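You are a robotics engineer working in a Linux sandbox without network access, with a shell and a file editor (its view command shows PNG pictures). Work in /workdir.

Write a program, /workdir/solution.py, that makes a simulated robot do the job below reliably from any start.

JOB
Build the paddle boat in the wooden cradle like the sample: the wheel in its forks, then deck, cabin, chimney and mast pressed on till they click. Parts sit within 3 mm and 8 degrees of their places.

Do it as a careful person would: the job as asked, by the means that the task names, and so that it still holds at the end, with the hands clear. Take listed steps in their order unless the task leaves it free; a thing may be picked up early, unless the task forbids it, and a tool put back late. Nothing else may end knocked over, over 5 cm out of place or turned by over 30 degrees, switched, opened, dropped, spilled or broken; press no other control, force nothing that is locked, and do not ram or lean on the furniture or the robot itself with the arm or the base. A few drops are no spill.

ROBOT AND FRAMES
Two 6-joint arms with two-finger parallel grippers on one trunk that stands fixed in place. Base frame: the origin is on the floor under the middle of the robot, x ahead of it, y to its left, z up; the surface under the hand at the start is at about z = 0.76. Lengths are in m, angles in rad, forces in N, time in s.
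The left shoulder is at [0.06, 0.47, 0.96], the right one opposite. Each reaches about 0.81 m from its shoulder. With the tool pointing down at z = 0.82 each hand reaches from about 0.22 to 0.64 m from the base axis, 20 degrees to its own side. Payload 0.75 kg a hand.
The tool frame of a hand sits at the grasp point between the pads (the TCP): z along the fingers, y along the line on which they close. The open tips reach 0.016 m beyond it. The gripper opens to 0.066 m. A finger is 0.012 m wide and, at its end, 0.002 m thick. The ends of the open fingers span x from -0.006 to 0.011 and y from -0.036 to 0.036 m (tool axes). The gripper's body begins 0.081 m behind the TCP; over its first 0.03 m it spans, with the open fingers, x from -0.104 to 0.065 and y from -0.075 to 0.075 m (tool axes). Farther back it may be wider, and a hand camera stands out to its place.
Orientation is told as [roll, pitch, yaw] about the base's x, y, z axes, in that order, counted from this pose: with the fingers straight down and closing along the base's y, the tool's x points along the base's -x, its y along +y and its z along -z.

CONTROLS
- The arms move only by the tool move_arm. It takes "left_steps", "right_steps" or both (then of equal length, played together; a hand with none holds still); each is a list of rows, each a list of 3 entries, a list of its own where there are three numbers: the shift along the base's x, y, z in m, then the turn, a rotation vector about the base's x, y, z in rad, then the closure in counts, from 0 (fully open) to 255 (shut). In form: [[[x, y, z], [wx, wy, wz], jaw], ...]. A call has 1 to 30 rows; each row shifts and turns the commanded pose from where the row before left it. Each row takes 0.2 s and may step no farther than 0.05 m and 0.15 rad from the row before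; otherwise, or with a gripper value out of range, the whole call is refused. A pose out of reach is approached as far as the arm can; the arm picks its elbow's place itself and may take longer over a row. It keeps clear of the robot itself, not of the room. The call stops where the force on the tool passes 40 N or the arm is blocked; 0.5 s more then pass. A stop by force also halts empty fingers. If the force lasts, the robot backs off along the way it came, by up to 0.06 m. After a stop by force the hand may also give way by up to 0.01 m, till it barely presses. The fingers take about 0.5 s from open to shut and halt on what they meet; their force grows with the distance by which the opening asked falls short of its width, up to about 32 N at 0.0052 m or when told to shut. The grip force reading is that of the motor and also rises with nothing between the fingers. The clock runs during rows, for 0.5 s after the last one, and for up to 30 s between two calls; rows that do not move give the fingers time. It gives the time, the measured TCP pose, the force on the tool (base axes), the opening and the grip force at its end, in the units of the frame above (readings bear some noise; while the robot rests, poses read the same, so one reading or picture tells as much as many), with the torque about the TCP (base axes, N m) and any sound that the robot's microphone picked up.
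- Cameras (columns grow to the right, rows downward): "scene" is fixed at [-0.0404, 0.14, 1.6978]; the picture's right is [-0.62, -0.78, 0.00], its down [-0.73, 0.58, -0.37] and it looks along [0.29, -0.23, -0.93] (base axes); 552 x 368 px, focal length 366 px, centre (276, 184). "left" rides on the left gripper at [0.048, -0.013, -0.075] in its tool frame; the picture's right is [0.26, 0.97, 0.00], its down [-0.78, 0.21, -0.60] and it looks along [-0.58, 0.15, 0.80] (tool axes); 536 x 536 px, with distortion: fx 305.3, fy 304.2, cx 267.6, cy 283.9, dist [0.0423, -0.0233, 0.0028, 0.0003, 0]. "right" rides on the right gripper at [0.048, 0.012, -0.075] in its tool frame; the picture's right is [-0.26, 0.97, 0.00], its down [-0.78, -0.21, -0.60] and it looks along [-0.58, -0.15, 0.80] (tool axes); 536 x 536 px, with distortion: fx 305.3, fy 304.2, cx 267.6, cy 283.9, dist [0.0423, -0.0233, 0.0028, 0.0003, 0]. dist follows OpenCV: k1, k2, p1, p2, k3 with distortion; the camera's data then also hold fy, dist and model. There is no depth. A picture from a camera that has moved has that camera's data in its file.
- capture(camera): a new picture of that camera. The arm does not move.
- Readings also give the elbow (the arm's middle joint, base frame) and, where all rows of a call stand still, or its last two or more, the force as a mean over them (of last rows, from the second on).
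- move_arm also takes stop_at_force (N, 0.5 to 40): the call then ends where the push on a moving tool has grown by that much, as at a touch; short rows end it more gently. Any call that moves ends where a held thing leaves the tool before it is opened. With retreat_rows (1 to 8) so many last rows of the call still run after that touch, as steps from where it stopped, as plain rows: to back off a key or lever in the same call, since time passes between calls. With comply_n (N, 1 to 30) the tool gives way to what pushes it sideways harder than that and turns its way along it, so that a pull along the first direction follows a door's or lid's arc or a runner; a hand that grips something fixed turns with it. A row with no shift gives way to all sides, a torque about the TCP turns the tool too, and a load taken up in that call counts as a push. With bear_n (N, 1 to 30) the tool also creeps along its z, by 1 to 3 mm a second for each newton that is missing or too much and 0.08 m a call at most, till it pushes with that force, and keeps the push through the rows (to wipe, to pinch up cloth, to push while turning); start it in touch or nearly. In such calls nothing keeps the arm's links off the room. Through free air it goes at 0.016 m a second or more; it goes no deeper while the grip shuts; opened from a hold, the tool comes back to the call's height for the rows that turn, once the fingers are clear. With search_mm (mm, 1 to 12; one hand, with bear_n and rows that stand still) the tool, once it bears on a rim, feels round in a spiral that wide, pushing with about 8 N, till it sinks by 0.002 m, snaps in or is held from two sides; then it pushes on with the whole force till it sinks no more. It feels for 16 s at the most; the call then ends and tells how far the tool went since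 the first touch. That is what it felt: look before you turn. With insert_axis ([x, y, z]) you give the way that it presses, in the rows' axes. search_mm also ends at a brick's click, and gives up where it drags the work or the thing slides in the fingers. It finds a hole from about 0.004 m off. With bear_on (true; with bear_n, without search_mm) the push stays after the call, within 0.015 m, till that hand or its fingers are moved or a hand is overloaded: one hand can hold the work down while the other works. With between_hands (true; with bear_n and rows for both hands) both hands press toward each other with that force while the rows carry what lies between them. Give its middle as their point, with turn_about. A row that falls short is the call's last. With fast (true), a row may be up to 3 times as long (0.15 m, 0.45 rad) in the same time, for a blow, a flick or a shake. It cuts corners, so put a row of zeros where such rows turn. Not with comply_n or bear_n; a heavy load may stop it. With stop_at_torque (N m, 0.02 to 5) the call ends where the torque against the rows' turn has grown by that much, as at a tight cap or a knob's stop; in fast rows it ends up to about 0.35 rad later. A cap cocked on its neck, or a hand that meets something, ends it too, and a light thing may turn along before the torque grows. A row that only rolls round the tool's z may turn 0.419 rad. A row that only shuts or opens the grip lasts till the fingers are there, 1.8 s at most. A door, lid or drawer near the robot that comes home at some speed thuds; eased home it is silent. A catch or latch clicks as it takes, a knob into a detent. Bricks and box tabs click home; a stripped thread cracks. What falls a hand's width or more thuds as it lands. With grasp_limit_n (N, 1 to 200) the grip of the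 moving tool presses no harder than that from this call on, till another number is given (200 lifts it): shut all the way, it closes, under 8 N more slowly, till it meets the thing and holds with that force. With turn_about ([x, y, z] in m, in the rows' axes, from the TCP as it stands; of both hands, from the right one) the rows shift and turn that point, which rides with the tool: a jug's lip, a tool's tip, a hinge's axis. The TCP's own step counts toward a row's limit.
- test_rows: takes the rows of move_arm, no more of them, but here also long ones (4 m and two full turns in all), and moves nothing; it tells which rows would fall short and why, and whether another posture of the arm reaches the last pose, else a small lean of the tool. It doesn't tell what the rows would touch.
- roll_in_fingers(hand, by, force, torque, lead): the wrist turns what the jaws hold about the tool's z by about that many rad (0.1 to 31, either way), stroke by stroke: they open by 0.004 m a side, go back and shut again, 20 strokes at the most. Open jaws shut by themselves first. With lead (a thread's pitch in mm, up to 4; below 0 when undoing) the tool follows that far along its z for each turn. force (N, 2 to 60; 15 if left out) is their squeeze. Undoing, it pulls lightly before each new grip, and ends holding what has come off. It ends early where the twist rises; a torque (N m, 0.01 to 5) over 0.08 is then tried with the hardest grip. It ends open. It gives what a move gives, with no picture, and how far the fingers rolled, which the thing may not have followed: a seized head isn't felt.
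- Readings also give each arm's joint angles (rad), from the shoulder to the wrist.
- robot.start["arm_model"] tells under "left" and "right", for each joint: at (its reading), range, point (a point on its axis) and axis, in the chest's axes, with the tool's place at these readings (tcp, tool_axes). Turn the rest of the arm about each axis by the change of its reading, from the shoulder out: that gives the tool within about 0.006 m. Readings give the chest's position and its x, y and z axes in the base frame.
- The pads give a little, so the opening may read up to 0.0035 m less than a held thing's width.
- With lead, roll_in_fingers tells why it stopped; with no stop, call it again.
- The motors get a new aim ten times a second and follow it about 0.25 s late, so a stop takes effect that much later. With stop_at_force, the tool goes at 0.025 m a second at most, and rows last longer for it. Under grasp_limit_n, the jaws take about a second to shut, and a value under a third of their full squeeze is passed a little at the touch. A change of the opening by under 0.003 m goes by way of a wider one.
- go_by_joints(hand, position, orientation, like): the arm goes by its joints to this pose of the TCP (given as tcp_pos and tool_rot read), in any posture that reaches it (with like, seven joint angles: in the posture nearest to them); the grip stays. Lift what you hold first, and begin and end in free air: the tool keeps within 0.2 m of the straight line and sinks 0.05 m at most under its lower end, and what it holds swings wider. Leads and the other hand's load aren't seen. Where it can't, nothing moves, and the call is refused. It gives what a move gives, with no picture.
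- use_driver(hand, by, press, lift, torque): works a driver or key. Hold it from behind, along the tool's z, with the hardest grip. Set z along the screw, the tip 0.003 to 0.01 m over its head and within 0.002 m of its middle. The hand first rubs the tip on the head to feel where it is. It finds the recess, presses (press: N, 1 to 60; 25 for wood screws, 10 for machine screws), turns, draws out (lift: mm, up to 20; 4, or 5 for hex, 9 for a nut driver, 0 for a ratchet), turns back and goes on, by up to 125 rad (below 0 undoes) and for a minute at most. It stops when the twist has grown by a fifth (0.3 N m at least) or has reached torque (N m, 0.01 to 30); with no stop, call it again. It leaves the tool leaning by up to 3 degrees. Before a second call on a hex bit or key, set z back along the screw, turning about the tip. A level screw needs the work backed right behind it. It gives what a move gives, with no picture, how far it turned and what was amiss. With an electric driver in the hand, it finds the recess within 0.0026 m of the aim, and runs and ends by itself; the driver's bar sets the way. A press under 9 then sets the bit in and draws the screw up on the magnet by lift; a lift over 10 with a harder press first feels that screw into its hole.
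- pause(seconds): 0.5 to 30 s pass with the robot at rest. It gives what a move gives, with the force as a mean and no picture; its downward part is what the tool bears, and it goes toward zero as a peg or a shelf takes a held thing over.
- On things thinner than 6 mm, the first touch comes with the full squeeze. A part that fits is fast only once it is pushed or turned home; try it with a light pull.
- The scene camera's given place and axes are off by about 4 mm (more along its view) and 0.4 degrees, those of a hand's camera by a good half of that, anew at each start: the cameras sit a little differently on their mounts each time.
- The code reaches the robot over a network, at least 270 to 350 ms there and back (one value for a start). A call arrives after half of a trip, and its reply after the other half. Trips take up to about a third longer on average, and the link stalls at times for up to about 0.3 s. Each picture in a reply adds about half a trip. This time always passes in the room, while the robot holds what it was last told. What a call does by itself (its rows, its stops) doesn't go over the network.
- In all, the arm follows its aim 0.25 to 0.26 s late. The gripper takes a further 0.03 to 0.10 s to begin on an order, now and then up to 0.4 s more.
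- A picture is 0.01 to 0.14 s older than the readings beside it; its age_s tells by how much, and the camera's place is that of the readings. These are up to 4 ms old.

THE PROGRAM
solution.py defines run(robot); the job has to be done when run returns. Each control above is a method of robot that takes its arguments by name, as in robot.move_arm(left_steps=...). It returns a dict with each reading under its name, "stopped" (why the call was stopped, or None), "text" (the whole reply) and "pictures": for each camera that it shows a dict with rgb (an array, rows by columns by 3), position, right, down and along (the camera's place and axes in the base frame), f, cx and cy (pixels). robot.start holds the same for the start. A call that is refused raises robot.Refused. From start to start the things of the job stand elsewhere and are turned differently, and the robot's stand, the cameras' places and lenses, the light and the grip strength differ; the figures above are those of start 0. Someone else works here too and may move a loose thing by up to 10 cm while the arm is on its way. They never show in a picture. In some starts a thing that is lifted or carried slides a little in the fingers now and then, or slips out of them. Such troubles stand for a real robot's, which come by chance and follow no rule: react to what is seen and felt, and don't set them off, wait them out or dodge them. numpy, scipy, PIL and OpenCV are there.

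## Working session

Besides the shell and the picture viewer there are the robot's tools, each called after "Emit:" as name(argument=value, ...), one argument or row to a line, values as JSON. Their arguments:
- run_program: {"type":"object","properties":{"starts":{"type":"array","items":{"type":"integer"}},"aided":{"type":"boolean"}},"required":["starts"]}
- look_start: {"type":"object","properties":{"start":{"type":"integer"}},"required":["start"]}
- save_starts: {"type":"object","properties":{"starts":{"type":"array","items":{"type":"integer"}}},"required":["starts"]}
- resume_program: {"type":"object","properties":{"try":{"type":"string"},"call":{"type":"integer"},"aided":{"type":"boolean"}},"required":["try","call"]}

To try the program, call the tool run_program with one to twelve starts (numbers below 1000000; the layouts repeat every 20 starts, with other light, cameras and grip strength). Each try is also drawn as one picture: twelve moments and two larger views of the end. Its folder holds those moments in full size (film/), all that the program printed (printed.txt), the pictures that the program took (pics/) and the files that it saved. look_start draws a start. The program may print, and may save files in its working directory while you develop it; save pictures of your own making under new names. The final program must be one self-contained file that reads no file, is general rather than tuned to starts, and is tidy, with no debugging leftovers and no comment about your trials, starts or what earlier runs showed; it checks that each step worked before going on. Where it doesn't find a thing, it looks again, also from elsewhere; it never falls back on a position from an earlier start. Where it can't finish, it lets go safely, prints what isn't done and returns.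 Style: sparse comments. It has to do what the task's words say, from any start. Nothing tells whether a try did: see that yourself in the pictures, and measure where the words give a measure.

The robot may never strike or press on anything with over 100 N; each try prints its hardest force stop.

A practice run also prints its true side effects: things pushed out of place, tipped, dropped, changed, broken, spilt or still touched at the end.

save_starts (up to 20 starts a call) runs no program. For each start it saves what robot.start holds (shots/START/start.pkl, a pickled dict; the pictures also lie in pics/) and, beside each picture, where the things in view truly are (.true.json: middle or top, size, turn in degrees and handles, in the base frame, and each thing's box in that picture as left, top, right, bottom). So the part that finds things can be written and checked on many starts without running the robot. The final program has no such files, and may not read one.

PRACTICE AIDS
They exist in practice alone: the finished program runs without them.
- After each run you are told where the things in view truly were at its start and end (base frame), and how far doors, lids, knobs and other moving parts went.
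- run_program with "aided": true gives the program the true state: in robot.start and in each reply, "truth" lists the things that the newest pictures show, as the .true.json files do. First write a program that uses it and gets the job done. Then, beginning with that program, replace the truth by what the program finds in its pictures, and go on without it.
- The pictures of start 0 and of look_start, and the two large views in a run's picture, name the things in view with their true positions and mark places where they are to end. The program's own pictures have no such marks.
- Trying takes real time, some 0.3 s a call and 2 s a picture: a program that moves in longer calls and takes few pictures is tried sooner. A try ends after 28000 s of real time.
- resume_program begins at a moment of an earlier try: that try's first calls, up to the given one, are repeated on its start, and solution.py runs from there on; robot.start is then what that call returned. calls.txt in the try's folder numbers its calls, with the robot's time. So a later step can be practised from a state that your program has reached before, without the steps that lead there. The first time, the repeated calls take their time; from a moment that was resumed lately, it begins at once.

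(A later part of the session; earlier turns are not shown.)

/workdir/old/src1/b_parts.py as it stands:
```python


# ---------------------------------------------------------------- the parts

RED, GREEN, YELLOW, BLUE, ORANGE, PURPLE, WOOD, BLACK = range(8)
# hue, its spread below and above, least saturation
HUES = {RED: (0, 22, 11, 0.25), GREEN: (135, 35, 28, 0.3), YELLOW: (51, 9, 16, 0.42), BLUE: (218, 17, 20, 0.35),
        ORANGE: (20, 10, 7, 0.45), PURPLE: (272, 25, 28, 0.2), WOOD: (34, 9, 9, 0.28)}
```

```bash
cd /workdir; ls; ls src dev; wc -l src/*.py; cat src/a_geom.py src/b_parts.py
```

```text
dev
keep
old
pics
runs
shots
solution.py
src
start0
dev:
a_.py
b_.py
cal1.py
cal2.py
core.py
cradle.pkl
deck.pkl
ed.py
err1.py
exp_tail.py
fing.pkl
fing0.py
fing1.py
fing2.pkl
fing2.py
fit1.py
fit2.py
fit3.py
fit4.py
fit5.py
fr1.py
fr2.py
fr3.py
fr4.py
fr5.py
hs.py
hull.pkl
k.py
kin.py
log.py
m1.py
m2.py
m3.py
m4.py
m5.py
m6.py
m7.py
m8.py
m9.py
mk.sh
models.py
obs.pkl
old.py
ortho.py
parts.pkl
plot.py
resume.py
rp.py
sh.py
sheet.py
st.py
t1.py
t2.py
t3.py
t4.py
t5.py
t6.py
t7.py
tail
x3.py
xarm.py
xlib.py
zoom.py

src:
a_geom.py
b_parts.py
c_view.py
d_arm.py
e_world.py
f_plan.py
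g_job.py
   319 src/a_geom.py
   221 src/b_parts.py
   321 src/c_view.py
   281 src/d_arm.py
   436 src/e_world.py
   193 src/f_plan.py
   393 src/g_job.py
  2164 total
"""Builds the paddle boat in its cradle. Lengths are in mm, poses are 4 x 4 matrices."""
import copy
import functools
import itertools

import cv2
import numpy as np
from scipy.spatial import ConvexHull
from scipy.spatial.transform import Rotation

cv2.setNumThreads(1)
UP = np.array([0.0, 0.0, 1.0])
DEG = np.pi / 180


# ---------------------------------------------------------------- poses

def rot(v):
    return cv2.Rodrigues(np.asarray(v, float))[0]


def rotvec(R):
    return Rotation.from_matrix(R[:3, :3]).as_rotvec()


def rot_x(a):
    return rot([a, 0, 0])


def rot_y(a):
    return rot([0, a, 0])


def rot_z(a):
    return rot([0, 0, a])


def pose(R=None, p=(0, 0, 0)):
    T = np.eye(4)
    if R is not None:
        T[:3, :3] = R
    T[:3, 3] = p
    return T


def shift(x=0.0, y=0.0, z=0.0):
    return pose(None, (x, y, z))


def inv(T):
    return pose(T[:3, :3].T, -T[:3, :3].T @ T[:3, 3])


def apply(T, P):
    return np.asarray(P, float) @ T[:3, :3].T + T[:3, 3]


def unit(v):
    v = np.asarray(v, float)
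    return v / np.maximum(np.linalg.norm(v, axis=-1, keepdims=True), 1e-12)


def norm(v):
    return float(np.linalg.norm(v))


def wrap(a):
    return (a + np.pi) % (2 * np.pi) - np.pi


def heading(T):
    return float(np.arctan2(T[1, 0], T[0, 0]))


def angle_between(a, b):
    return float(np.arccos(np.clip(unit(a) @ unit(b), -1, 1)))


def cross(a, b):
    return np.array([a[1] * b[2] - a[2] * b[1], a[2] * b[0] - a[0] * b[2], a[0] * b[1] - a[1] * b[0]])


def turn_about(axis, a, b):
    """The angle about the axis from a to b."""
    return float(np.arctan2(axis @ cross(a, b), a @ b - (a @ axis) * (b @ axis)))


def turn_onto(a, b):
    """The least rotation that takes direction a to direction b."""
    axis = np.cross(a, b)
    if norm(axis) < 1e-9:
        axis = np.cross(a, [0.3, 0.5, 0.8])
    return rot(unit(axis) * angle_between(a, b))


def nudged(T, d):
    """T shifted by d[:3] and turned about its own origin by d[3:], in the outer frame's axes."""
    return pose(rot(d[3:6]) @ T[:3, :3], T[:3, 3] + d[:3])


def gap(A, B):
    """The nudge that takes B to A."""
    return np.r_[A[:3, 3] - B[:3, 3], rotvec(A[:3, :3] @ B[:3, :3].T)]


def both_ways(T):
    """Takes nudges from the axes of T to the outer ones."""
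    return np.kron(np.eye(2), T[:3, :3])


def lever(r):
    """Takes a nudge about one point to the nudge about a point r from it."""
    out = np.eye(6)
    out[:3, 3:] = np.cross(r, np.eye(3))
    return out


def firmness(shifts, degrees):
    """The inverse covariance of a pose that is known to within these amounts."""
    return np.diag(np.r_[np.ones(3) * shifts, np.ones(3) * degrees * DEG] ** -2.0)


# ---------------------------------------------------------------- shapes

class Solid:
    """A convex piece of a part, with its sharp edges."""

    def __init__(self, corners, colour, edges=None):
        self.corners = np.asarray(corners, float)
        self.colour = colour
        self.cone, self.bevel = None, 0.0
        eq = ConvexHull(self.corners).equations
        self.planes = eq[np.unique(np.round(eq, 4) + 0.0, axis=0, return_index=True)[1]]
        self.edges = np.zeros((0, 2, 3)) if edges is None else np.asarray(edges, float)

    def moved(self, T):
        out = rounded(Solid(apply(T, self.corners), self.colour, apply(T, self.edges)), self.bevel)
        if self.cone:
            out.cone = (T @ self.cone[0],) + self.cone[1:]
        return out

    def bulges(self, points):
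        """For points on the edges: the way to each from the axis of its rounding."""
        depth, normals = points @ self.planes[:, :3].T + self.planes[:, 3], self.planes[:, :3]
        a = normals[depth.argmax(1)]
        b = normals[np.where(a @ normals.T < 0.9, depth, -1e6).argmax(1)]
        return self.bevel * (a + b) / np.maximum(1 + (a * b).sum(1), 0.3)[:, None]


def rounded(solid, radius):
    solid.bevel = radius
    return solid


def loop_edges(ring):
    return np.stack([ring, np.roll(ring, -1, 0)], 1)


def loft(lower, upper, colour):
    lower, upper = np.asarray(lower, float), np.asarray(upper, float)
    edges = np.concatenate([loop_edges(lower), loop_edges(upper), np.stack([lower, upper], 1)])
    return Solid(np.r_[lower, upper], colour, edges)


def at_height(outline, z):
    return np.c_[np.asarray(outline, float), np.full(len(outline), float(z))]


def prism(outline, z0, z1, colour):
    return loft(at_height(outline, z0), at_height(outline, z1), colour)


def rectangle(x0, x1, y0, y1):
    return np.array([[x0, y0], [x1, y0], [x1, y1], [x0, y1]], float)


def inset(outline, d):
    along = unit(np.roll(outline, -1, 0) - outline)
    after = np.c_[-along[:, 1], along[:, 0]]
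    before = np.roll(after, 1, 0)
    return outline + d * (after + before) / (1 + (after * before).sum(1))[:, None]


def box(x0, x1, y0, y1, z0, z1, colour):
    return prism(rectangle(x0, x1, y0, y1), z0, z1, colour)


def circle(r, x=0.0, y=0.0, n=24):
    a = np.arange(n) * 2 * np.pi / n
    return np.c_[x + r * np.cos(a), y + r * np.sin(a)]


def ring_edges(r, z, x=0.0, y=0.0, n=24):
    return loop_edges(at_height(circle(r / np.cos(np.pi / n), x, y, n), z))


def cylinder(r, z0, z1, colour, r1=None):
    r1 = r if r1 is None else r1
    n = 32 if r > 12 else 20
    corners = np.r_[at_height(circle(r, n=16), z0), at_height(circle(r1, n=16), z1)]
    out = Solid(corners, colour, np.r_[ring_edges(r, z0, n=n), ring_edges(r1, z1, n=n)])
    out.cone = (np.eye(4), r, z0, r1, z1)
    return out


def blank(solid):
    """The solid without edges: it hides what is behind it, but is not sought in pictures."""
    return Solid(solid.corners, solid.colour)


class Shape:
    """A union of convex solids with marks (flat edges on its faces), sampled along its edges."""

    def __init__(self, solids, marks=(), step=2.0):
        self.solids, self.marks, self.step = list(solids), list(marks), step
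        most = max(len(s.planes) for s in self.solids)
        self.planes = np.array([np.r_[s.planes, np.repeat(s.planes[:1], most - len(s.planes), 0)]
                                for s in self.solids], np.float32)
        self.corners = np.concatenate([s.corners for s in self.solids])
        self.low, self.high = self.corners.min(0), self.corners.max(0)
        self.middle = (self.low + self.high) / 2
        self.radius = float(np.linalg.norm(self.corners - self.middle, axis=1).max())
        groups = [(s.edges, s.colour) for s in self.solids] + self.marks
        edges = np.concatenate([e for e, _ in groups])
        length = np.linalg.norm(edges[:, 1] - edges[:, 0], axis=1)
        counts = np.maximum(1, np.round(length / step)).astype(int)
        index = np.repeat(np.arange(len(edges)), counts)
        share = np.concatenate([(np.arange(c) + 0.5) / c for c in counts])[:, None]
        points = edges[index, 0] * (1 - share) + edges[index, 1] * share
        along = unit(edges[index, 1] - edges[index, 0])
        colour = np.concatenate([[c] * len(e) for e, c in groups])[index]
        owner = np.repeat(np.arange(len(groups)), [len(e) for e, _ in groups])[index]
        filled = self.filled(points, along)
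        keep = (owner >= len(self.solids)) | (filled < 0.44) | ((filled > 0.6) & (filled < 0.9))
        bulge, bevel = np.zeros_like(points), np.zeros(len(points))
        for k, s in enumerate(self.solids):
            own = (owner == k) & (filled < 0.44)
            bulge[own], bevel[own] = s.bulges(points[own]), s.bevel
        self.points, self.along, self.colour, self.bulge, self.bevel = (
            a[keep] for a in (points, along, colour, bulge, bevel))
        self.cones = [s for s in self.solids if s.cone]
        self.cone_counts = [max(1, int(abs(s.cone[4] - s.cone[2]) / step * 1.3)) for s in self.cones]
        spots = np.concatenate([self.corners] + [self.samples(eye)[0] for eye in 1000 * np.eye(3)])
        self.spots = spots[np.unique(np.round(spots / 4), axis=0, return_index=True)[1]]

    def depth(self, P):
        """About how far each point lies outside the shape; below zero within it."""
        P = np.asarray(P, np.float32)
        return ((self.planes[..., :3] @ P.T) + self.planes[..., 3:]).max(1).min(0)

    def filled(self, points, along):
        """The share of a small ring round each edge point that lies within the shape."""
        a = unit(np.cross(along, [0.31, 0.53, 0.79]))
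        b = np.cross(along, a)
        turns = (np.arange(24) + 0.37) * np.pi / 12
        return np.mean([self.depth(points + 0.6 * (np.cos(t) * a + np.sin(t) * b)) < 0.02 for t in turns], 0)

    def samples(self, eye):
        """Points on the edges and on the round pieces' outlines as seen from eye."""
        points, along, colour = [self.points], [self.along], [self.colour]
        for s, n in zip(self.cones, self.cone_counts):
            T, r0, z0, r1, z1 = s.cone
            e = apply(inv(T), eye)
            share = (np.arange(n) + 0.5) / n
            reach = (r0 + (r1 - r0) * (e[2] - z0) / (z1 - z0)) / max(np.hypot(e[0], e[1]), 1e-6)
            for side in (-1, 1):
                a = np.arctan2(e[1], e[0]) + side * np.arccos(np.clip(reach, -1, 1))
                d = np.array([np.cos(a), np.sin(a), 0])
                p0, p1 = apply(T, d * r0 + UP * z0), apply(T, d * r1 + UP * z1)
                points.append(p0 + share[:, None] * (p1 - p0))
                along.append(np.tile(unit(p1 - p0), (n, 1)))
                colour.append(np.full(n, s.colour))
        return np.concatenate(points), np.concatenate(along), np.concatenate(colour)

    def rounding(self, eye, count):
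        """How the rounding of the edges shifts the samples' outline as seen from eye."""
        across = unit(np.cross(self.along, self.points - eye))
        out = (self.bulge * across).sum(1)
        shifts = -across * (np.sign(out) * np.maximum(np.abs(out) - self.bevel, 0))[:, None]
        return np.r_[shifts, np.zeros((count - len(shifts), 3))]

    def first_hit(self, eye, targets, shrink=0.0):
        """For rays from eye: the share of the way to each target at which the shape is met, and its solid."""
        d = (targets - eye).astype(np.float32)
        start = (self.planes[..., :3] @ eye.astype(np.float32) + self.planes[..., 3] + shrink)[..., None]
        rate = self.planes[..., :3] @ d.T
        rate[np.abs(rate) < 1e-6] = 1e-6
        t = -start / rate
        enter = np.where(rate < 0, t, 0).max(1)
        leave = np.where(rate > 0, t, 1e6).min(1)
        enter[enter >= leave] = np.inf
        return enter.min(0), enter.argmin(0)

    def moved(self, T):
        return [s.moved(T) for s in self.solids], [(apply(T, e), c) for e, c in self.marks]


def distance(a, A, b, B):
    """About how far apart two shapes are at these poses; zero where they overlap, and rough from 30 on."""
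    rough = norm(apply(A, a.middle) - apply(B, b.middle)) - a.radius - b.radius
    if rough > 30:
        return rough
    least, T = 30.0, inv(B) @ A
    for first, second, T in ((a, b, T), (b, a, inv(T))):
        P = apply(T, first.spots)
        P = P[((P > second.low - least) & (P < second.high + least)).all(1)]
        if len(P):
            least = min(least, max(float(second.depth(P).min()), 0.0))
    return least


def joined(items, step=2.0):
    """One shape of several, each given with its pose."""
    solids, marks = [], []
    for shape, T in items:
        s, m = shape.moved(T)
        solids += s
        marks += m
    return Shape(solids, marks, step)


# ---------------------------------------------------------------- the things

RED, GREEN, YELLOW, BLUE, ORANGE, PURPLE, WOOD, BLACK = range(8)
# hue, its spread below and above, least saturation
HUES = {RED: (0, 22, 10, 0.25), GREEN: (133, 33, 28, 0.22), YELLOW: (47, 7, 19, 0.33), BLUE: (218, 17, 20, 0.24),
        ORANGE: (19, 8, 6, 0.27), PURPLE: (272, 25, 28, 0.2), WOOD: (33, 8, 8, 0.28)}
TABLE = 760.0
PLATE = 10.0
# The boat's frame: x towards the bow, origin in the middle of the hull's bottom.
OUTLINE = np.array([[-40.4, -27], [34.7, -27], [61, -17.8], [79.5, 0], [61, 17.8], [34.7, 27], [-40.4, 27]])
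RIM, DECK_TOP, SLOT_X, SLOT_Z = 27.8, 33.2, -63.6, 18.7
CHIMNEY_X, CABIN_X, MAST_X = -25.5, 10.65, 48.8


def hull_shape():
    inner = inset(OUTLINE, 2.65)
    solids = [loft(at_height(inset(OUTLINE, 3.15), 0), at_height(OUTLINE, 5.3), RED)]
    solids += [prism([OUTLINE[k - 1], OUTLINE[k], inner[k], inner[k - 1]], 5.3, RIM, RED) for k in range(7)]
    for y0, y1 in ((27, 21.25), (-27, -21.25)):
        solids.append(box(-79.5, -40.4, y0, y1, 8.0, SLOT_Z, RED))
        for end, way in ((-79.5, -1), (-40.4, 1)):
            x = SLOT_X + 3.4 * way
            side = [(end, SLOT_Z), (x, SLOT_Z), (x, RIM - 1.6), (x + 1.6 * way, RIM), (end, RIM)]
            solids.append(loft([(x, y0, z) for x, z in side], [(x, y1, z) for x, z in side], RED))
    return Shape(solids, step=2.5)


def deck_shape():
    plug = inset(OUTLINE, 3.0)
    solids = [prism(OUTLINE, -5.3, 0, YELLOW), prism(plug, -10.6, -5.3, YELLOW),
              loft(at_height(inset(OUTLINE, 5.1), -12.7), at_height(plug, -10.6), YELLOW),
              box(-79.5, -40.4, 21.3, 27, -5.3, 0, YELLOW), box(-79.5, -40.4, -27, -21.3, -5.3, 0, YELLOW)]
    socket = at_height(rectangle(CABIN_X - 10.76, CABIN_X + 10.76, -8.66, 8.66), 0)
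    holes = [ring_edges(4.6, 0, CHIMNEY_X), ring_edges(3.6, 0, MAST_X), loop_edges(socket)]
    return Shape(solids, [(edges, YELLOW) for edges in holes], step=2.5)


def wheel_shape():
    solids = [blank(cylinder(16.8, -15.3, 15.3, GREEN))]
    for s in (1, -1):
        solids += [cylinder(19.1, s * 15.3, s * 17.3, GREEN), cylinder(6.4, s * 17.3, s * 19.9, GREEN),
                   cylinder(2.4, s * 19.9, s * 28, GREEN)]
    return Shape(solids, step=1.5)


def cabin_shape():
    plug, windows = rectangle(-10.1, 10.1, -8.2, 8.2), []
    for k, s in itertools.product(range(4), (1, -1)):
        out, half = ((18, 15.8), (15.8, 18))[k % 2]
        a, b, low, high = 0.178 * half, 0.855 * half, 8.3, 20.0
        lines = [[(out, s * (a + 2), z), (out, s * (b - 2), z)] for z in (low, high)]
        lines += [[(out, s * y, low + 2), (out, s * y, high - 2)] for y in (a, b)]
        windows.append((np.array(lines) @ rot_z(k * np.pi / 2).T, BLUE))
    return Shape([rounded(box(-18, 18, -15.8, 15.8, 0, 26.9, BLUE), 0.8),
                  rounded(box(-20, 20, -18, 18, 26.9, 29.5, BLUE), 0.8),
                  prism(plug, -3.8, 0, BLUE),
                  loft(at_height(inset(plug, 1.5), -5.8), at_height(plug, -3.8), BLUE)], windows, 1.5)


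def chimney_shape():
    return Shape([cylinder(8.75, 0, 30.3, ORANGE), cylinder(9.3, 30.3, 38.3, BLACK),
                  cylinder(3.4, -5.5, 0, ORANGE)], step=1.2)


def mast_shape():
    flag = [(0, 36.6), (-26.2, 47.6), (0, 58.6)]
    return Shape([cylinder(3.2, 2.7, 60.4, PURPLE), cylinder(5.5, 0, 2.7, PURPLE), cylinder(2.6, -5.5, 0, PURPLE),
                  loft([(x, -0.8, z) for x, z in flag], [(x, 0.8, z) for x, z in flag], PURPLE)], step=1.2)


def cradle_shape():
    def post(x, y, degrees, half):
        side = [(0, 0), (8.7, 0), (8.7, 14.1), (4.5, 14.1), (0, 9.6)]
        solid = loft([(u, -half, z) for u, z in side], [(u, half, z) for u, z in side], WOOD)
        return solid.moved(pose(rot_z(degrees * DEG), (x, y, 0)))

    solids, marks = [box(-95.3, 99.1, -44.8, 44.8, -PLATE, 0, WOOD)], []
    for s in (1, -1):
        solids += [post(-31.6, s * 27.9, s * 90, 6.8), post(26.3, s * 27.9, s * 90, 6.8),
                   post(-80.5, s * 24, 180, 4.85), post(70.5, s * 9.6, s * 47, 5.8)]
        marks += [(ring_edges(3.2, 0.3, x, s * y, 12), WOOD) for x, y in ((-60.3, 37), (86.8, 35))]
    return Shape(solids, marks, step=2.5)


def rack_shape():
    holes = [(ring_edges(4.5, 0, -25.1), WOOD), (ring_edges(3.6, 0, 25.1), WOOD)]
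    return Shape([box(-45.1, 45.1, -17.9, 17.9, -13.6, 0, WOOD)], holes, step=2.5)


def finger_solids(width):
    """The fingers in the hand's frame, whose origin lies between their tips."""
    solids = []
    for s in (1, -1):
        tip, near, far = s * width / 2, s * (width / 2 + 6), s * (width / 2 + 28.6)
        wedge = loft(at_height(rectangle(-26.8, 17.2, near, far), -61.3),
                     at_height(rectangle(-4.95, 5, tip, tip + s * 1.8), 0), BLACK)
        wedge.edges = wedge.edges[4:]
        knuckle = cylinder(8, 0, 23.5, BLACK).moved(pose(rot_x(-s * np.pi / 2), (23, near, -73)))
        solids += [wedge, blank(knuckle), blank(box(-28, 24, near, far, -97, -61.3, BLACK))]
    return solids


@functools.cache
def hand_shape(width):
    """The fingers, their rail, the camera, the motor and the wrist."""
    body = [(-28, 22, -76, 76, -128, -97), (20, 63, -28, 28, -115, -84), (-108, -25, -42, 42, -160, -97),
            (-35, 30, -35, 35, -250, -128)]
    return Shape(finger_solids(width) + [box(*sides, BLACK) for sides in body], step=5)


class Grip:
    """A way to hold a part: the hand's pose in the part's frame and the opening to come with."""

    def __init__(self, point, closing, coming, width, opening, fits, cost=0.0):
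        y, z = unit(closing), unit(coming)
        self.pose = pose(np.c_[cross(y, z), y, z], point)
        self.width, self.opening, self.fits, self.cost = width, opening, fits, cost


def grips_about(closing, degrees, point, width, opening, fits, beyond=0.0, cost=0.0):
    """Grips from above the part, tilted about the closing line, with the camera on either side."""
    out = []
    for a in degrees:
        coming = rot(unit(closing) * a * DEG) @ -UP
        tips = np.array(point, float) + beyond * coming
        out += [Grip(tips, s * np.array(closing), coming, width, opening, fits, cost) for s in (1, -1)]
    return out


X, Y = np.eye(3)[:2]
TILTS = (0, 10, -10, 20, -20, 30, -30, 40, -40)
UNDER = (180, 160, -160, 140, -140)
ASIDE = (90, -90, 70, -70, 110, -110)


def hull_grips():
    out = grips_about(Y, TILTS, (-3, 0, 15), 53.1, 66, True)
    for x in (-25, 20):
        out += grips_about(Y, UNDER, (x, 0, 13), 53.1, 66, False)
        out += grips_about(Y, (0, 20, -20), (x, 0, 15), 53.1, 66, False)
        out += [Grip((x, s * 17, 13.8), k * UP, -s * Y, 27, 46, False, 1) for s in (1, -1) for k in (1, -1)]
    return out


def deck_grips():
    out = []
    for x in (0, -25, 22):
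        out += grips_about(Y, TILTS, (x, 0, -4.3), 53.1, 66, True, cost=abs(x) / 50)
        out += grips_about(Y, UNDER, (x, 0, -1.8), 53.1, 66, False)
    return out


def wheel_grips():
    return [Grip((-10.5, 0, 0), UP, X, 33.8, 50, True)] + grips_about(Y, (0, 25), (0, 0, 10), 37, 58, False)


def cabin_grips():
    out = []
    for closing, width, cost in ((Y, 31.6, 0), (X, 36, 0.2)):
        out += grips_about(closing, TILTS, (0, 0, 9), width, width + 22, True, cost=cost)
        out += grips_about(closing, ASIDE + UNDER + (55, -55), (0, 0, 11), width - 0.5, width + 22, False)
    return out


def chimney_grips():
    return (grips_about(Y, (0, 10, 20, 30, 40), (0, 0, 21), 17.4, 40, True)
            + grips_about(Y, (90, 70, 110), (0, 0, 10), 17.4, 36, False, beyond=4)
            + grips_about(Y, (180, 160), (0, 0, 12), 17.4, 40, False))


def mast_grips():
    out = grips_about(Y, TILTS[:7], (0, 0, 48), 6, 26, True)
    for a in range(0, 180, 6):
        for z, cost in ((21, 0), (14, 0.4), (27, 0.3)):
            out += grips_about(rot_z(a * DEG) @ X, ASIDE[:4], (0, 0, z), 6, 22, False, beyond=2.6, cost=cost)
    return out


class Thing:
    """Something on the table. downs are the directions in its own frame in which it can lie."""

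    def __init__(self, name, shape, colours, downs=(-UP,), home=None, grips=(), spins=1, ends=1):
        self.name, self.shape, self.colours = name, shape, colours
        self.rests = [turn_onto(unit(d), -UP) for d in downs]
        self.home, self.grips = home, grips
        self.twins = [pose(rot_x(np.pi * e) @ rot_z(2 * np.pi * k / spins)) for e in range(ends) for k in range(spins)]
        self.round = spins > 2
        self.pose = None
        self.stay = None
        self.in_place = False

    def middle(self, T=None):
        return apply(self.pose if T is None else T, self.shape.middle)

    def resting(self, R, x, y, level):
        """The pose with this turn in which its middle is over x, y and it stands on the level."""
        middle = R @ self.shape.middle
        return pose(R, (x - middle[0], y - middle[1], level - (self.shape.corners @ R[2]).min()))


def make_parts():
    """The parts in the order in which they are fitted."""
    on_deck = [shift(x, 0, DECK_TOP) for x in (0, CABIN_X, CHIMNEY_X, MAST_X)]
    cabin_downs = (-UP, UP, (1, 0, -0.08), (0, 1, -0.08), (0.58, 0, -0.81), (0, 0.6, -0.8))
    mast_downs = [(-np.sin(a * DEG), np.cos(a * DEG), 0.04) for a in (6, 174, -40, -90, -140, 35, 145)]
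    return [
        Thing("hull", hull_shape(), [RED], (-UP, UP, Y, -Y), np.eye(4), hull_grips()),
        Thing("wheel", wheel_shape(), [GREEN], (X, (0.54, 0, -0.84)),
              pose(rot_x(np.pi / 2), (SLOT_X, 0, SLOT_Z + 2.4)), wheel_grips(), 36, 2),
        Thing("deck", deck_shape(), [YELLOW], (-UP, UP), on_deck[0], deck_grips()),
        Thing("cabin", cabin_shape(), [BLUE], cabin_downs, on_deck[1], cabin_grips(), 2),
        Thing("chimney", chimney_shape(), [ORANGE, BLACK], (-UP, (1, 0, -0.016), UP), on_deck[2],
              chimney_grips(), 24),
        Thing("mast", mast_shape(), [PURPLE], mast_downs, on_deck[3], mast_grips())]


def sample_shape(parts):
    stand = Shape([box(-70.7, 70.7, -27.6, 27.6, -20.5, 0, WOOD)])
    return joined([(p.shape, p.home) for p in parts] + [(stand, np.eye(4))], 2.5)
```

```bash
cd /workdir; cat src/c_view.py
```

```text
# ---------------------------------------------------------------- pictures

SWELL = 0.15


def ramp(x, lo, hi):
    return np.clip((x - lo) / (hi - lo), 0, 1)


class View:
    """One picture with its camera."""

    def __init__(self, picture):
        self.f = np.array([picture["f"], picture.get("fy", picture["f"])], float)
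        self.centre = np.array([picture["cx"], picture["cy"]], float)
        self.dist = np.array(picture.get("dist", np.zeros(5)), float)
        axes = np.array([picture["right"], picture["down"], picture["along"]], float).T
        u, _, vt = np.linalg.svd(axes)
        self.pose = pose(u @ vt, 1000 * np.array(picture["position"], float))
        self.raw = np.asarray(picture["rgb"])[..., :3]
        self.height, self.width = self.raw.shape[:2]
        rgb, burnt = self.balanced(self.raw.astype(np.float32)), self.raw > 251
        self.smooth = cv2.GaussianBlur(np.where(burnt, rgb.max(2, keepdims=True), rgb), (0, 0), 0.7)
        self.hsv = cv2.cvtColor(self.smooth / 255, cv2.COLOR_RGB2HSV)
        self.hsv[..., 1] *= 1 + 0.6 * burnt.sum(2)
        self.maps = {}
        self.blind = np.zeros((self.height, self.width), np.uint8)

    @staticmethod
    def balanced(rgb):
        """The picture with its brightest greys made one and the same light grey."""
        few = rgb[::4, ::4].reshape(-1, 3)
        top, low = few.max(1), few.min(1)
        pale = few[(top - low < 0.25 * top) & (top < 254) & (top > 75)]
        if len(pale) < 200:
            return rgb
        white = np.median(pale[pale.sum(1) >= np.median(pale.sum(1))], 0)
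        return rgb * (200 / white).astype(np.float32)

    def likeness(self, colour):
        """How much each pixel looks like this colour, from 0 to 1."""
        if colour not in self.maps:
            h, s, v = self.hsv[..., 0], self.hsv[..., 1], self.hsv[..., 2]
            if colour == BLACK:
                out = ramp(-v, -0.43, -0.33) * ramp(-s * v, -0.09, -0.05)
            else:
                hue, below, above, sat = HUES[colour]
                d = (h - 10 * (np.minimum(s, 1) - 0.5) - hue + 180) % 360 - 180
                out = (ramp(d, -below - 3, -below + 3) * ramp(-d, -above - 3, -above + 3)
                       * ramp(s, sat - 0.08, sat + 0.08) * ramp(s * v, 0.035, 0.07))
            self.maps[colour] = out.astype(np.float32)
        return self.maps[colour]

    def project(self, P):
        """Pixels of points given in the camera's frame."""
        z = np.maximum(P[..., 2], 1.0)
        x, y = np.clip(P[..., 0] / z, -1.6, 1.6), np.clip(P[..., 1] / z, -1.6, 1.6)
        k1, k2, p1, p2 = self.dist[:4]
        r2 = x * x + y * y
        near = np.minimum(r2, 2.0)
        k = 1 + k1 * near + k2 * near * near
        return np.stack([x * k + 2 * p1 * x * y + p2 * (r2 + 2 * x * x),
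                         y * k + p1 * (r2 + 2 * y * y) + 2 * p2 * x * y], -1) * self.f + self.centre

    def rays(self, pixels):
        K = np.array([[self.f[0], 0, self.centre[0]], [0, self.f[1], self.centre[1]], [0, 0, 1]])
        xy = cv2.undistortPoints(np.asarray(pixels, float).reshape(-1, 1, 2), K, self.dist).reshape(-1, 2)
        return np.c_[xy, np.ones(len(xy))]

    def on_level(self, pixels, z):
        """Where the pixels' rays meet the level z."""
        d = self.rays(pixels) @ self.pose[:3, :3].T
        return self.pose[:3, 3] + d * ((z - self.pose[2, 3]) / np.minimum(d[:, 2], -1e-3))[:, None]

    def pixels(self, P):
        return self.project(apply(inv(self.pose), P))

    def within(self, uv, margin=3):
        return ((uv[..., 0] > margin) & (uv[..., 0] < self.width - 1 - margin)
                & (uv[..., 1] > margin) & (uv[..., 1] < self.height - 1 - margin))

    def paint(self, solids, T, corner=(0, 0), size=None, scale=1.0):
        """Draws solids at the pose T: each pixel holds the colour's number plus one."""
        out = np.zeros(size or (self.height, self.width), np.uint8)
        P = apply(inv(self.pose) @ T, np.concatenate([s.corners for s in solids]))
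        uv = np.round(((self.project(P) + 0.5 - corner) * scale - 0.5) * 8).astype(np.int32)
        ends = np.cumsum([0] + [len(s.corners) for s in solids])
        depth = np.add.reduceat(P[:, 2], ends[:-1]) / np.diff(ends)
        for k in np.argsort(-depth):
            if depth[k] > 0:
                cv2.fillConvexPoly(out, cv2.convexHull(uv[ends[k]:ends[k + 1]]), solids[k].colour + 1, shift=3)
        return out

    def pixels_per_mm(self, point):
        return self.f[0] / max(apply(inv(self.pose), point)[2], 20.0)


def grown(mask, r):
    r = max(int(round(r)), 1)
    return cv2.dilate((mask > 0).astype(np.uint8), cv2.getStructuringElement(cv2.MORPH_ELLIPSE, (2 * r + 1,) * 2))


def sample(image, uv):
    uv = uv.astype(np.float32)
    return cv2.remap(image, uv[..., 0], uv[..., 1], cv2.INTER_LINEAR, borderMode=cv2.BORDER_REPLICATE)


class Outline:
    """The edge points of a shape that a view shows, for a pose T in the camera's frame."""

    def __init__(self, view, shape, T, others=()):
        self.view = view
        eye = inv(T)[:3, 3]
        points, along, colour = shape.samples(eye)
        P = apply(T, points)
        uv = view.project(P)
        index = np.flatnonzero((P[:, 2] > 15) & view.within(uv))
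        if len(index):
            index = index[view.blind[uv[index, 1].astype(int), uv[index, 0].astype(int)] == 0]
        if len(index):
            index = index[shape.first_hit(eye, points[index], 0.12)[0] > 1 - 0.7 / P[index, 2]]
        for other, To in others:
            if len(index):
                back = inv(To)
                index = index[other.first_hit(back[:3, 3], apply(back, P[index]), -0.3)[0] > 1 - 2.5 / P[index, 2]]
        across = np.cross(along[index], unit(points[index] - eye))
        index, across = (a[np.linalg.norm(across, axis=1) > 0.25] for a in (index, across))
        self.index, self.points = index, points[index]
        self.colour = colour[index]
        self.rim = np.zeros(len(index), bool)
        self.normal = np.zeros((len(index), 2))
        self.uv = uv[index]
        if not len(index):
            return
        across = unit(across) * (1.5 * P[index, 2] / view.f[0])[:, None]
        colours = np.array([s.colour for s in shape.solids])
        sides = []
        for sign in (1, -1):
            t, which = shape.first_hit(eye, self.points + sign * across)
            sides.append(np.where(np.isfinite(t), colours[which], -1))
        flip = (sides[0] == self.colour) & (sides[1] != self.colour)
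        self.rim = (sides[0] == self.colour) != (sides[1] == self.colour)
        across[flip] *= -1
        tangent = unit(view.project(apply(T, self.points + 0.2 * along[index])) - self.uv)
        self.normal = np.c_[-tangent[:, 1], tangent[:, 0]]
        outward = view.project(apply(T, self.points + across)) - self.uv
        self.normal *= np.sign((self.normal * outward).sum(1) + 1e-9)[:, None]
        self.points += shape.rounding(eye, len(points))[index]
        self.uv = view.project(apply(T, self.points))

    def match(self, reach, inner=True):
        """Seeks each point's edge along its normal. Sets the places found and their weights."""
        view, n = self.view, len(self.index)
        self.found, self.weight, self.offset = self.uv.copy(), np.zeros(n), np.zeros(n)
        if not n:
            return self
        pitch = 0.5 if reach < 6 else 1.0
        s = np.arange(-reach - 3, reach + 3.01, pitch)
        line = self.uv[:, None] + s[None, :, None] * self.normal[:, None]
        side = np.c_[-self.normal[:, 1], self.normal[:, 0]][:, None]
        rgb = sum(sample(view.smooth, line + k * side) for k in (-1.2, 0, 1.2)) / 3
        like = np.zeros((n, len(s)), np.float32)
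        for c in np.unique(self.colour):
            like[self.colour == c] = sample(view.likeness(c), line[self.colour == c])
        hidden = sample(view.blind, line).astype(bool) | ~view.within(line, 0)
        a, b = int(round(1 / pitch)), int(round(2.5 / pitch))
        mid = slice(b, len(s) - b)
        slope = np.linalg.norm(np.roll(rgb, -a, 1) - np.roll(rgb, a, 1), axis=2)
        peak = ((slope >= np.roll(slope, 1, 1)) & (slope > np.roll(slope, -1, 1)))[:, mid]
        inside, outside = like[:, :-2 * b], like[:, 2 * b:]
        level = slope[:, mid] / (12 + 0.15 * np.linalg.norm(rgb[:, mid], axis=2))
        strength = np.minimum(level, 1.0)
        rim = strength * np.clip(inside - outside + 0.15 * inside, 0, 1) * (0.8 + 0.05 * np.minimum(level, 4))
        rim = np.maximum(rim, 0.25 * strength * (1 - outside) * (level > 0.4) * inner)
        crease = 0.5 * strength * (0.5 + 0.5 * np.maximum(inside, outside)) * (level > 0.2) * inner
        score = np.where(self.rim[:, None], rim, crease) * peak * ~hidden[:, mid] * (np.abs(s[mid]) <= reach)
        best = (score * np.exp(-0.5 * (s[mid] / (0.7 * reach)) ** 2)).argmax(1)
        rows = np.arange(n)
        lo, top, hi = (slope[rows, best + b + k] for k in (-1, 0, 1))
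        self.offset = s[best + b] + pitch * np.clip(0.5 * (lo - hi) / np.minimum(lo - 2 * top + hi, -1e-6), -1, 1)
        self.found = self.uv + self.offset[:, None] * self.normal
        self.weight = np.where(score[rows, best] > 0.08, score[rows, best], 0)
        return self

    def misses(self, T):
        return ((self.view.project(apply(T, self.points)) - self.found) * self.normal).sum(1)

    def slopes(self, T):
        """How the misses change with a nudge of T."""
        P = apply(T, self.points)
        g = np.stack([((self.view.project(P + 0.01 * e) - self.view.project(P)) * self.normal).sum(1) / 0.01
                      for e in np.eye(3)], 1)
        return np.c_[g, np.cross(P - T[:3, 3], g)]


class Fit:
    """A shape's pose, drawn onto the edges in one or more views.

    firm is the inverse covariance of the first guess; others are shapes, with their poses, that may hide it.
    """

    def __init__(self, views, shape, T, firm, reaches=(8, 5, 3, 2), others=()):
        anchor, swell = T, 0.0
        self.info = np.zeros((6, 6))
        for reach in reaches:
            lines = [self.outline(view, shape, T, others).match(reach, inner=reach < 5) for view in views]
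            if sum(np.count_nonzero(line.weight) for line in lines) < 6:
                break
            for k in range(4):
                H, g = np.zeros((7, 7)), np.zeros(7)
                for line in lines:
                    seen = inv(line.view.pose) @ T
                    r = line.misses(seen) + swell * line.rim
                    w = line.weight / (1 + (r / max(0.45, reach / (2.0 + k))) ** 2) ** 2 / max(0.7, reach / 3) ** 2
                    J = np.c_[line.slopes(seen) @ both_ways(line.view.pose).T, line.rim]
                    H += J.T @ (J * w[:, None])
                    g += J.T @ (w * r)
                H[6, 6] += SWELL ** -2
                g[6] += swell * SWELL ** -2
                self.info = H[:6, :6] - np.outer(H[:6, 6], H[6, :6]) / H[6, 6]
                H[:6, :6] += firm
                g[:6] += firm @ gap(T, anchor)
                d = -np.linalg.solve(H, g)
                T, swell = nudged(T, d), swell + d[6]
        self.pose = T
        self.lines = [self.outline(view, shape, T, others).match(2.5) for view in views]
        rim = np.concatenate([line.rim for line in self.lines])
        hit = np.concatenate([(line.weight > 0.12) & (np.abs(line.offset) < 1.3) for line in self.lines])
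        self.count, self.expected = int((hit & rim).sum()), int(rim.sum())
        self.share = self.count / max(self.expected, 1)
        self.inner = int((hit & ~rim).sum()) / max(int((~rim).sum()), 10)

    @staticmethod
    def outline(view, shape, T, others):
        back = inv(view.pose)
        return Outline(view, shape, back @ T, [(other, back @ To) for other, To in others])


class Patch:
    """The piece of a view around a point, as far as it has a thing's colours."""

    def __init__(self, view, thing, point, hidden, seed=None):
        self.view, self.thing = view, thing
        radius = thing.shape.radius * view.pixels_per_mm(point)
        self.scale = min(1.0, 45 / radius)
        self.margin = int(0.5 * radius * self.scale) + 2
        half = int(1.9 * radius + 6)
        self.corner = np.round(view.pixels(point)).astype(int) - half
        self.size = (int(2 * half * self.scale),) * 2
        warp = np.c_[np.eye(2), 0.5 - self.corner] * self.scale - [[0, 0, 0.5]]

        def cut(image):
            image = cv2.GaussianBlur(image.astype(np.float32), (0, 0), 0.35 / self.scale)
            return cv2.warpAffine(image, warp, self.size)

        self.free = cut(hidden == 0)
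        self.like = {c: cut(view.likeness(c)) * self.free for c in thing.colours}
        self.total = {c: float((like * (1 if seed is None else cut(seed))).sum()) for c, like in self.like.items()}
        self.total.pop(BLACK, None)

    def paint(self, T):
        return self.view.paint(self.thing.shape.solids, T, self.corner, self.size, self.scale)

    def overlap(self, T):
        """How well the thing at T covers its colour, from 0 to 1, and the share of it that is in sight."""
        labels = self.paint(T)
        own = np.isin(labels, np.add(self.thing.colours, 1))
        common = {c: like[labels == c + 1].sum() for c, like in self.like.items()}
        seen, left = self.free[own].sum(), sum(max(total - common[c], 0) for c, total in self.total.items())
        return sum(common.values()) / max(seen + left, 1), seen / max(own.sum(), 1)

    def slide(self, T):
        """Shifts the thing over the table to where it covers its colour best."""
        m = self.margin
        labels = self.paint(T)[m:-m, m:-m]
        masks = {c: (labels == c + 1).astype(np.float32) for c in self.like}
        common = {c: cv2.matchTemplate(self.like[c], masks[c], cv2.TM_CCORR) for c in masks}
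        left = sum(np.maximum(total - common[c], 0) for c, total in self.total.items())
        whole = sum(masks.values())
        seen = cv2.matchTemplate(self.free, whole, cv2.TM_CCORR)
        score = sum(common.values()) / (0.9 * seen + 0.1 * whole.sum() + left + 1)
        dy, dx = np.unravel_index(score.argmax(), score.shape)
        middle = self.thing.middle(T)
        moved = self.view.on_level([self.view.pixels(middle) + np.array([dx - m, dy - m]) / self.scale], middle[2])
        return float(score[dy, dx]), shift(*(moved[0] - middle)) @ T


def blobs(view, thing, hidden, level):
    """Spots of the thing's colours that are big enough: their places on the level and their masks."""
    like = sum(view.likeness(c) for c in thing.colours if c != BLACK) * (hidden == 0)
    scale = view.pixels_per_mm(view.on_level([view.centre], level)[0])
    count, labels = cv2.connectedComponents(grown(like > 0.5, min(3 * scale, 4)))
    weights = np.bincount(labels.ravel(), like.ravel(), count)
    out = []
    for k in [k for k in np.argsort(-weights) if k and weights[k] > 5][:60]:
        rows, columns = np.nonzero((labels == k) & (like > 0.5))
        point = view.on_level([(columns.mean(), rows.mean())], level)[0]
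        if 0.02 < weights[k] / (thing.shape.radius * view.pixels_per_mm(point)) ** 2 < 12:
            out.append((point, labels == k))
    return out


def guesses(view, thing, point, seed, hidden, level, rests=None):
    """Poses in which the thing would make this spot of colour, each with its score, best first."""
    patch = Patch(view, thing, point, hidden, grown(seed, 8 * view.pixels_per_mm(point)))
    pixel, out = view.pixels(point), []
    for R in thing.rests[:rests]:
        height = thing.middle(thing.resting(R, 0, 0, level))[2]
        x, y = view.on_level([pixel], height)[0, :2]
        upright = abs(R[2, 2]) > 0.99
        turns = 1 if upright and thing.round else 24 // len(thing.twins) if upright else 24
        tried = [patch.slide(thing.resting(rot_z(k * 15 * DEG) @ R, x, y, level)) for k in range(turns)]
        peaks = [t for k, t in enumerate(tried) if t[0] >= max(tried[k - 1][0], tried[(k + 1) % turns][0])]
        for _, T in sorted(peaks, key=lambda t: -t[0])[:2]:
            for step in (6, 3):
                spun = [thing.resting(rot_z(a * DEG) @ T[:3, :3], *thing.middle(T)[:2], level) for a in (0, -step, step)]
                score, T = max((patch.slide(S) for S in spun), key=lambda t: t[0])
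            out.append((score, T))
    return sorted(out, key=lambda t: -t[0])
```

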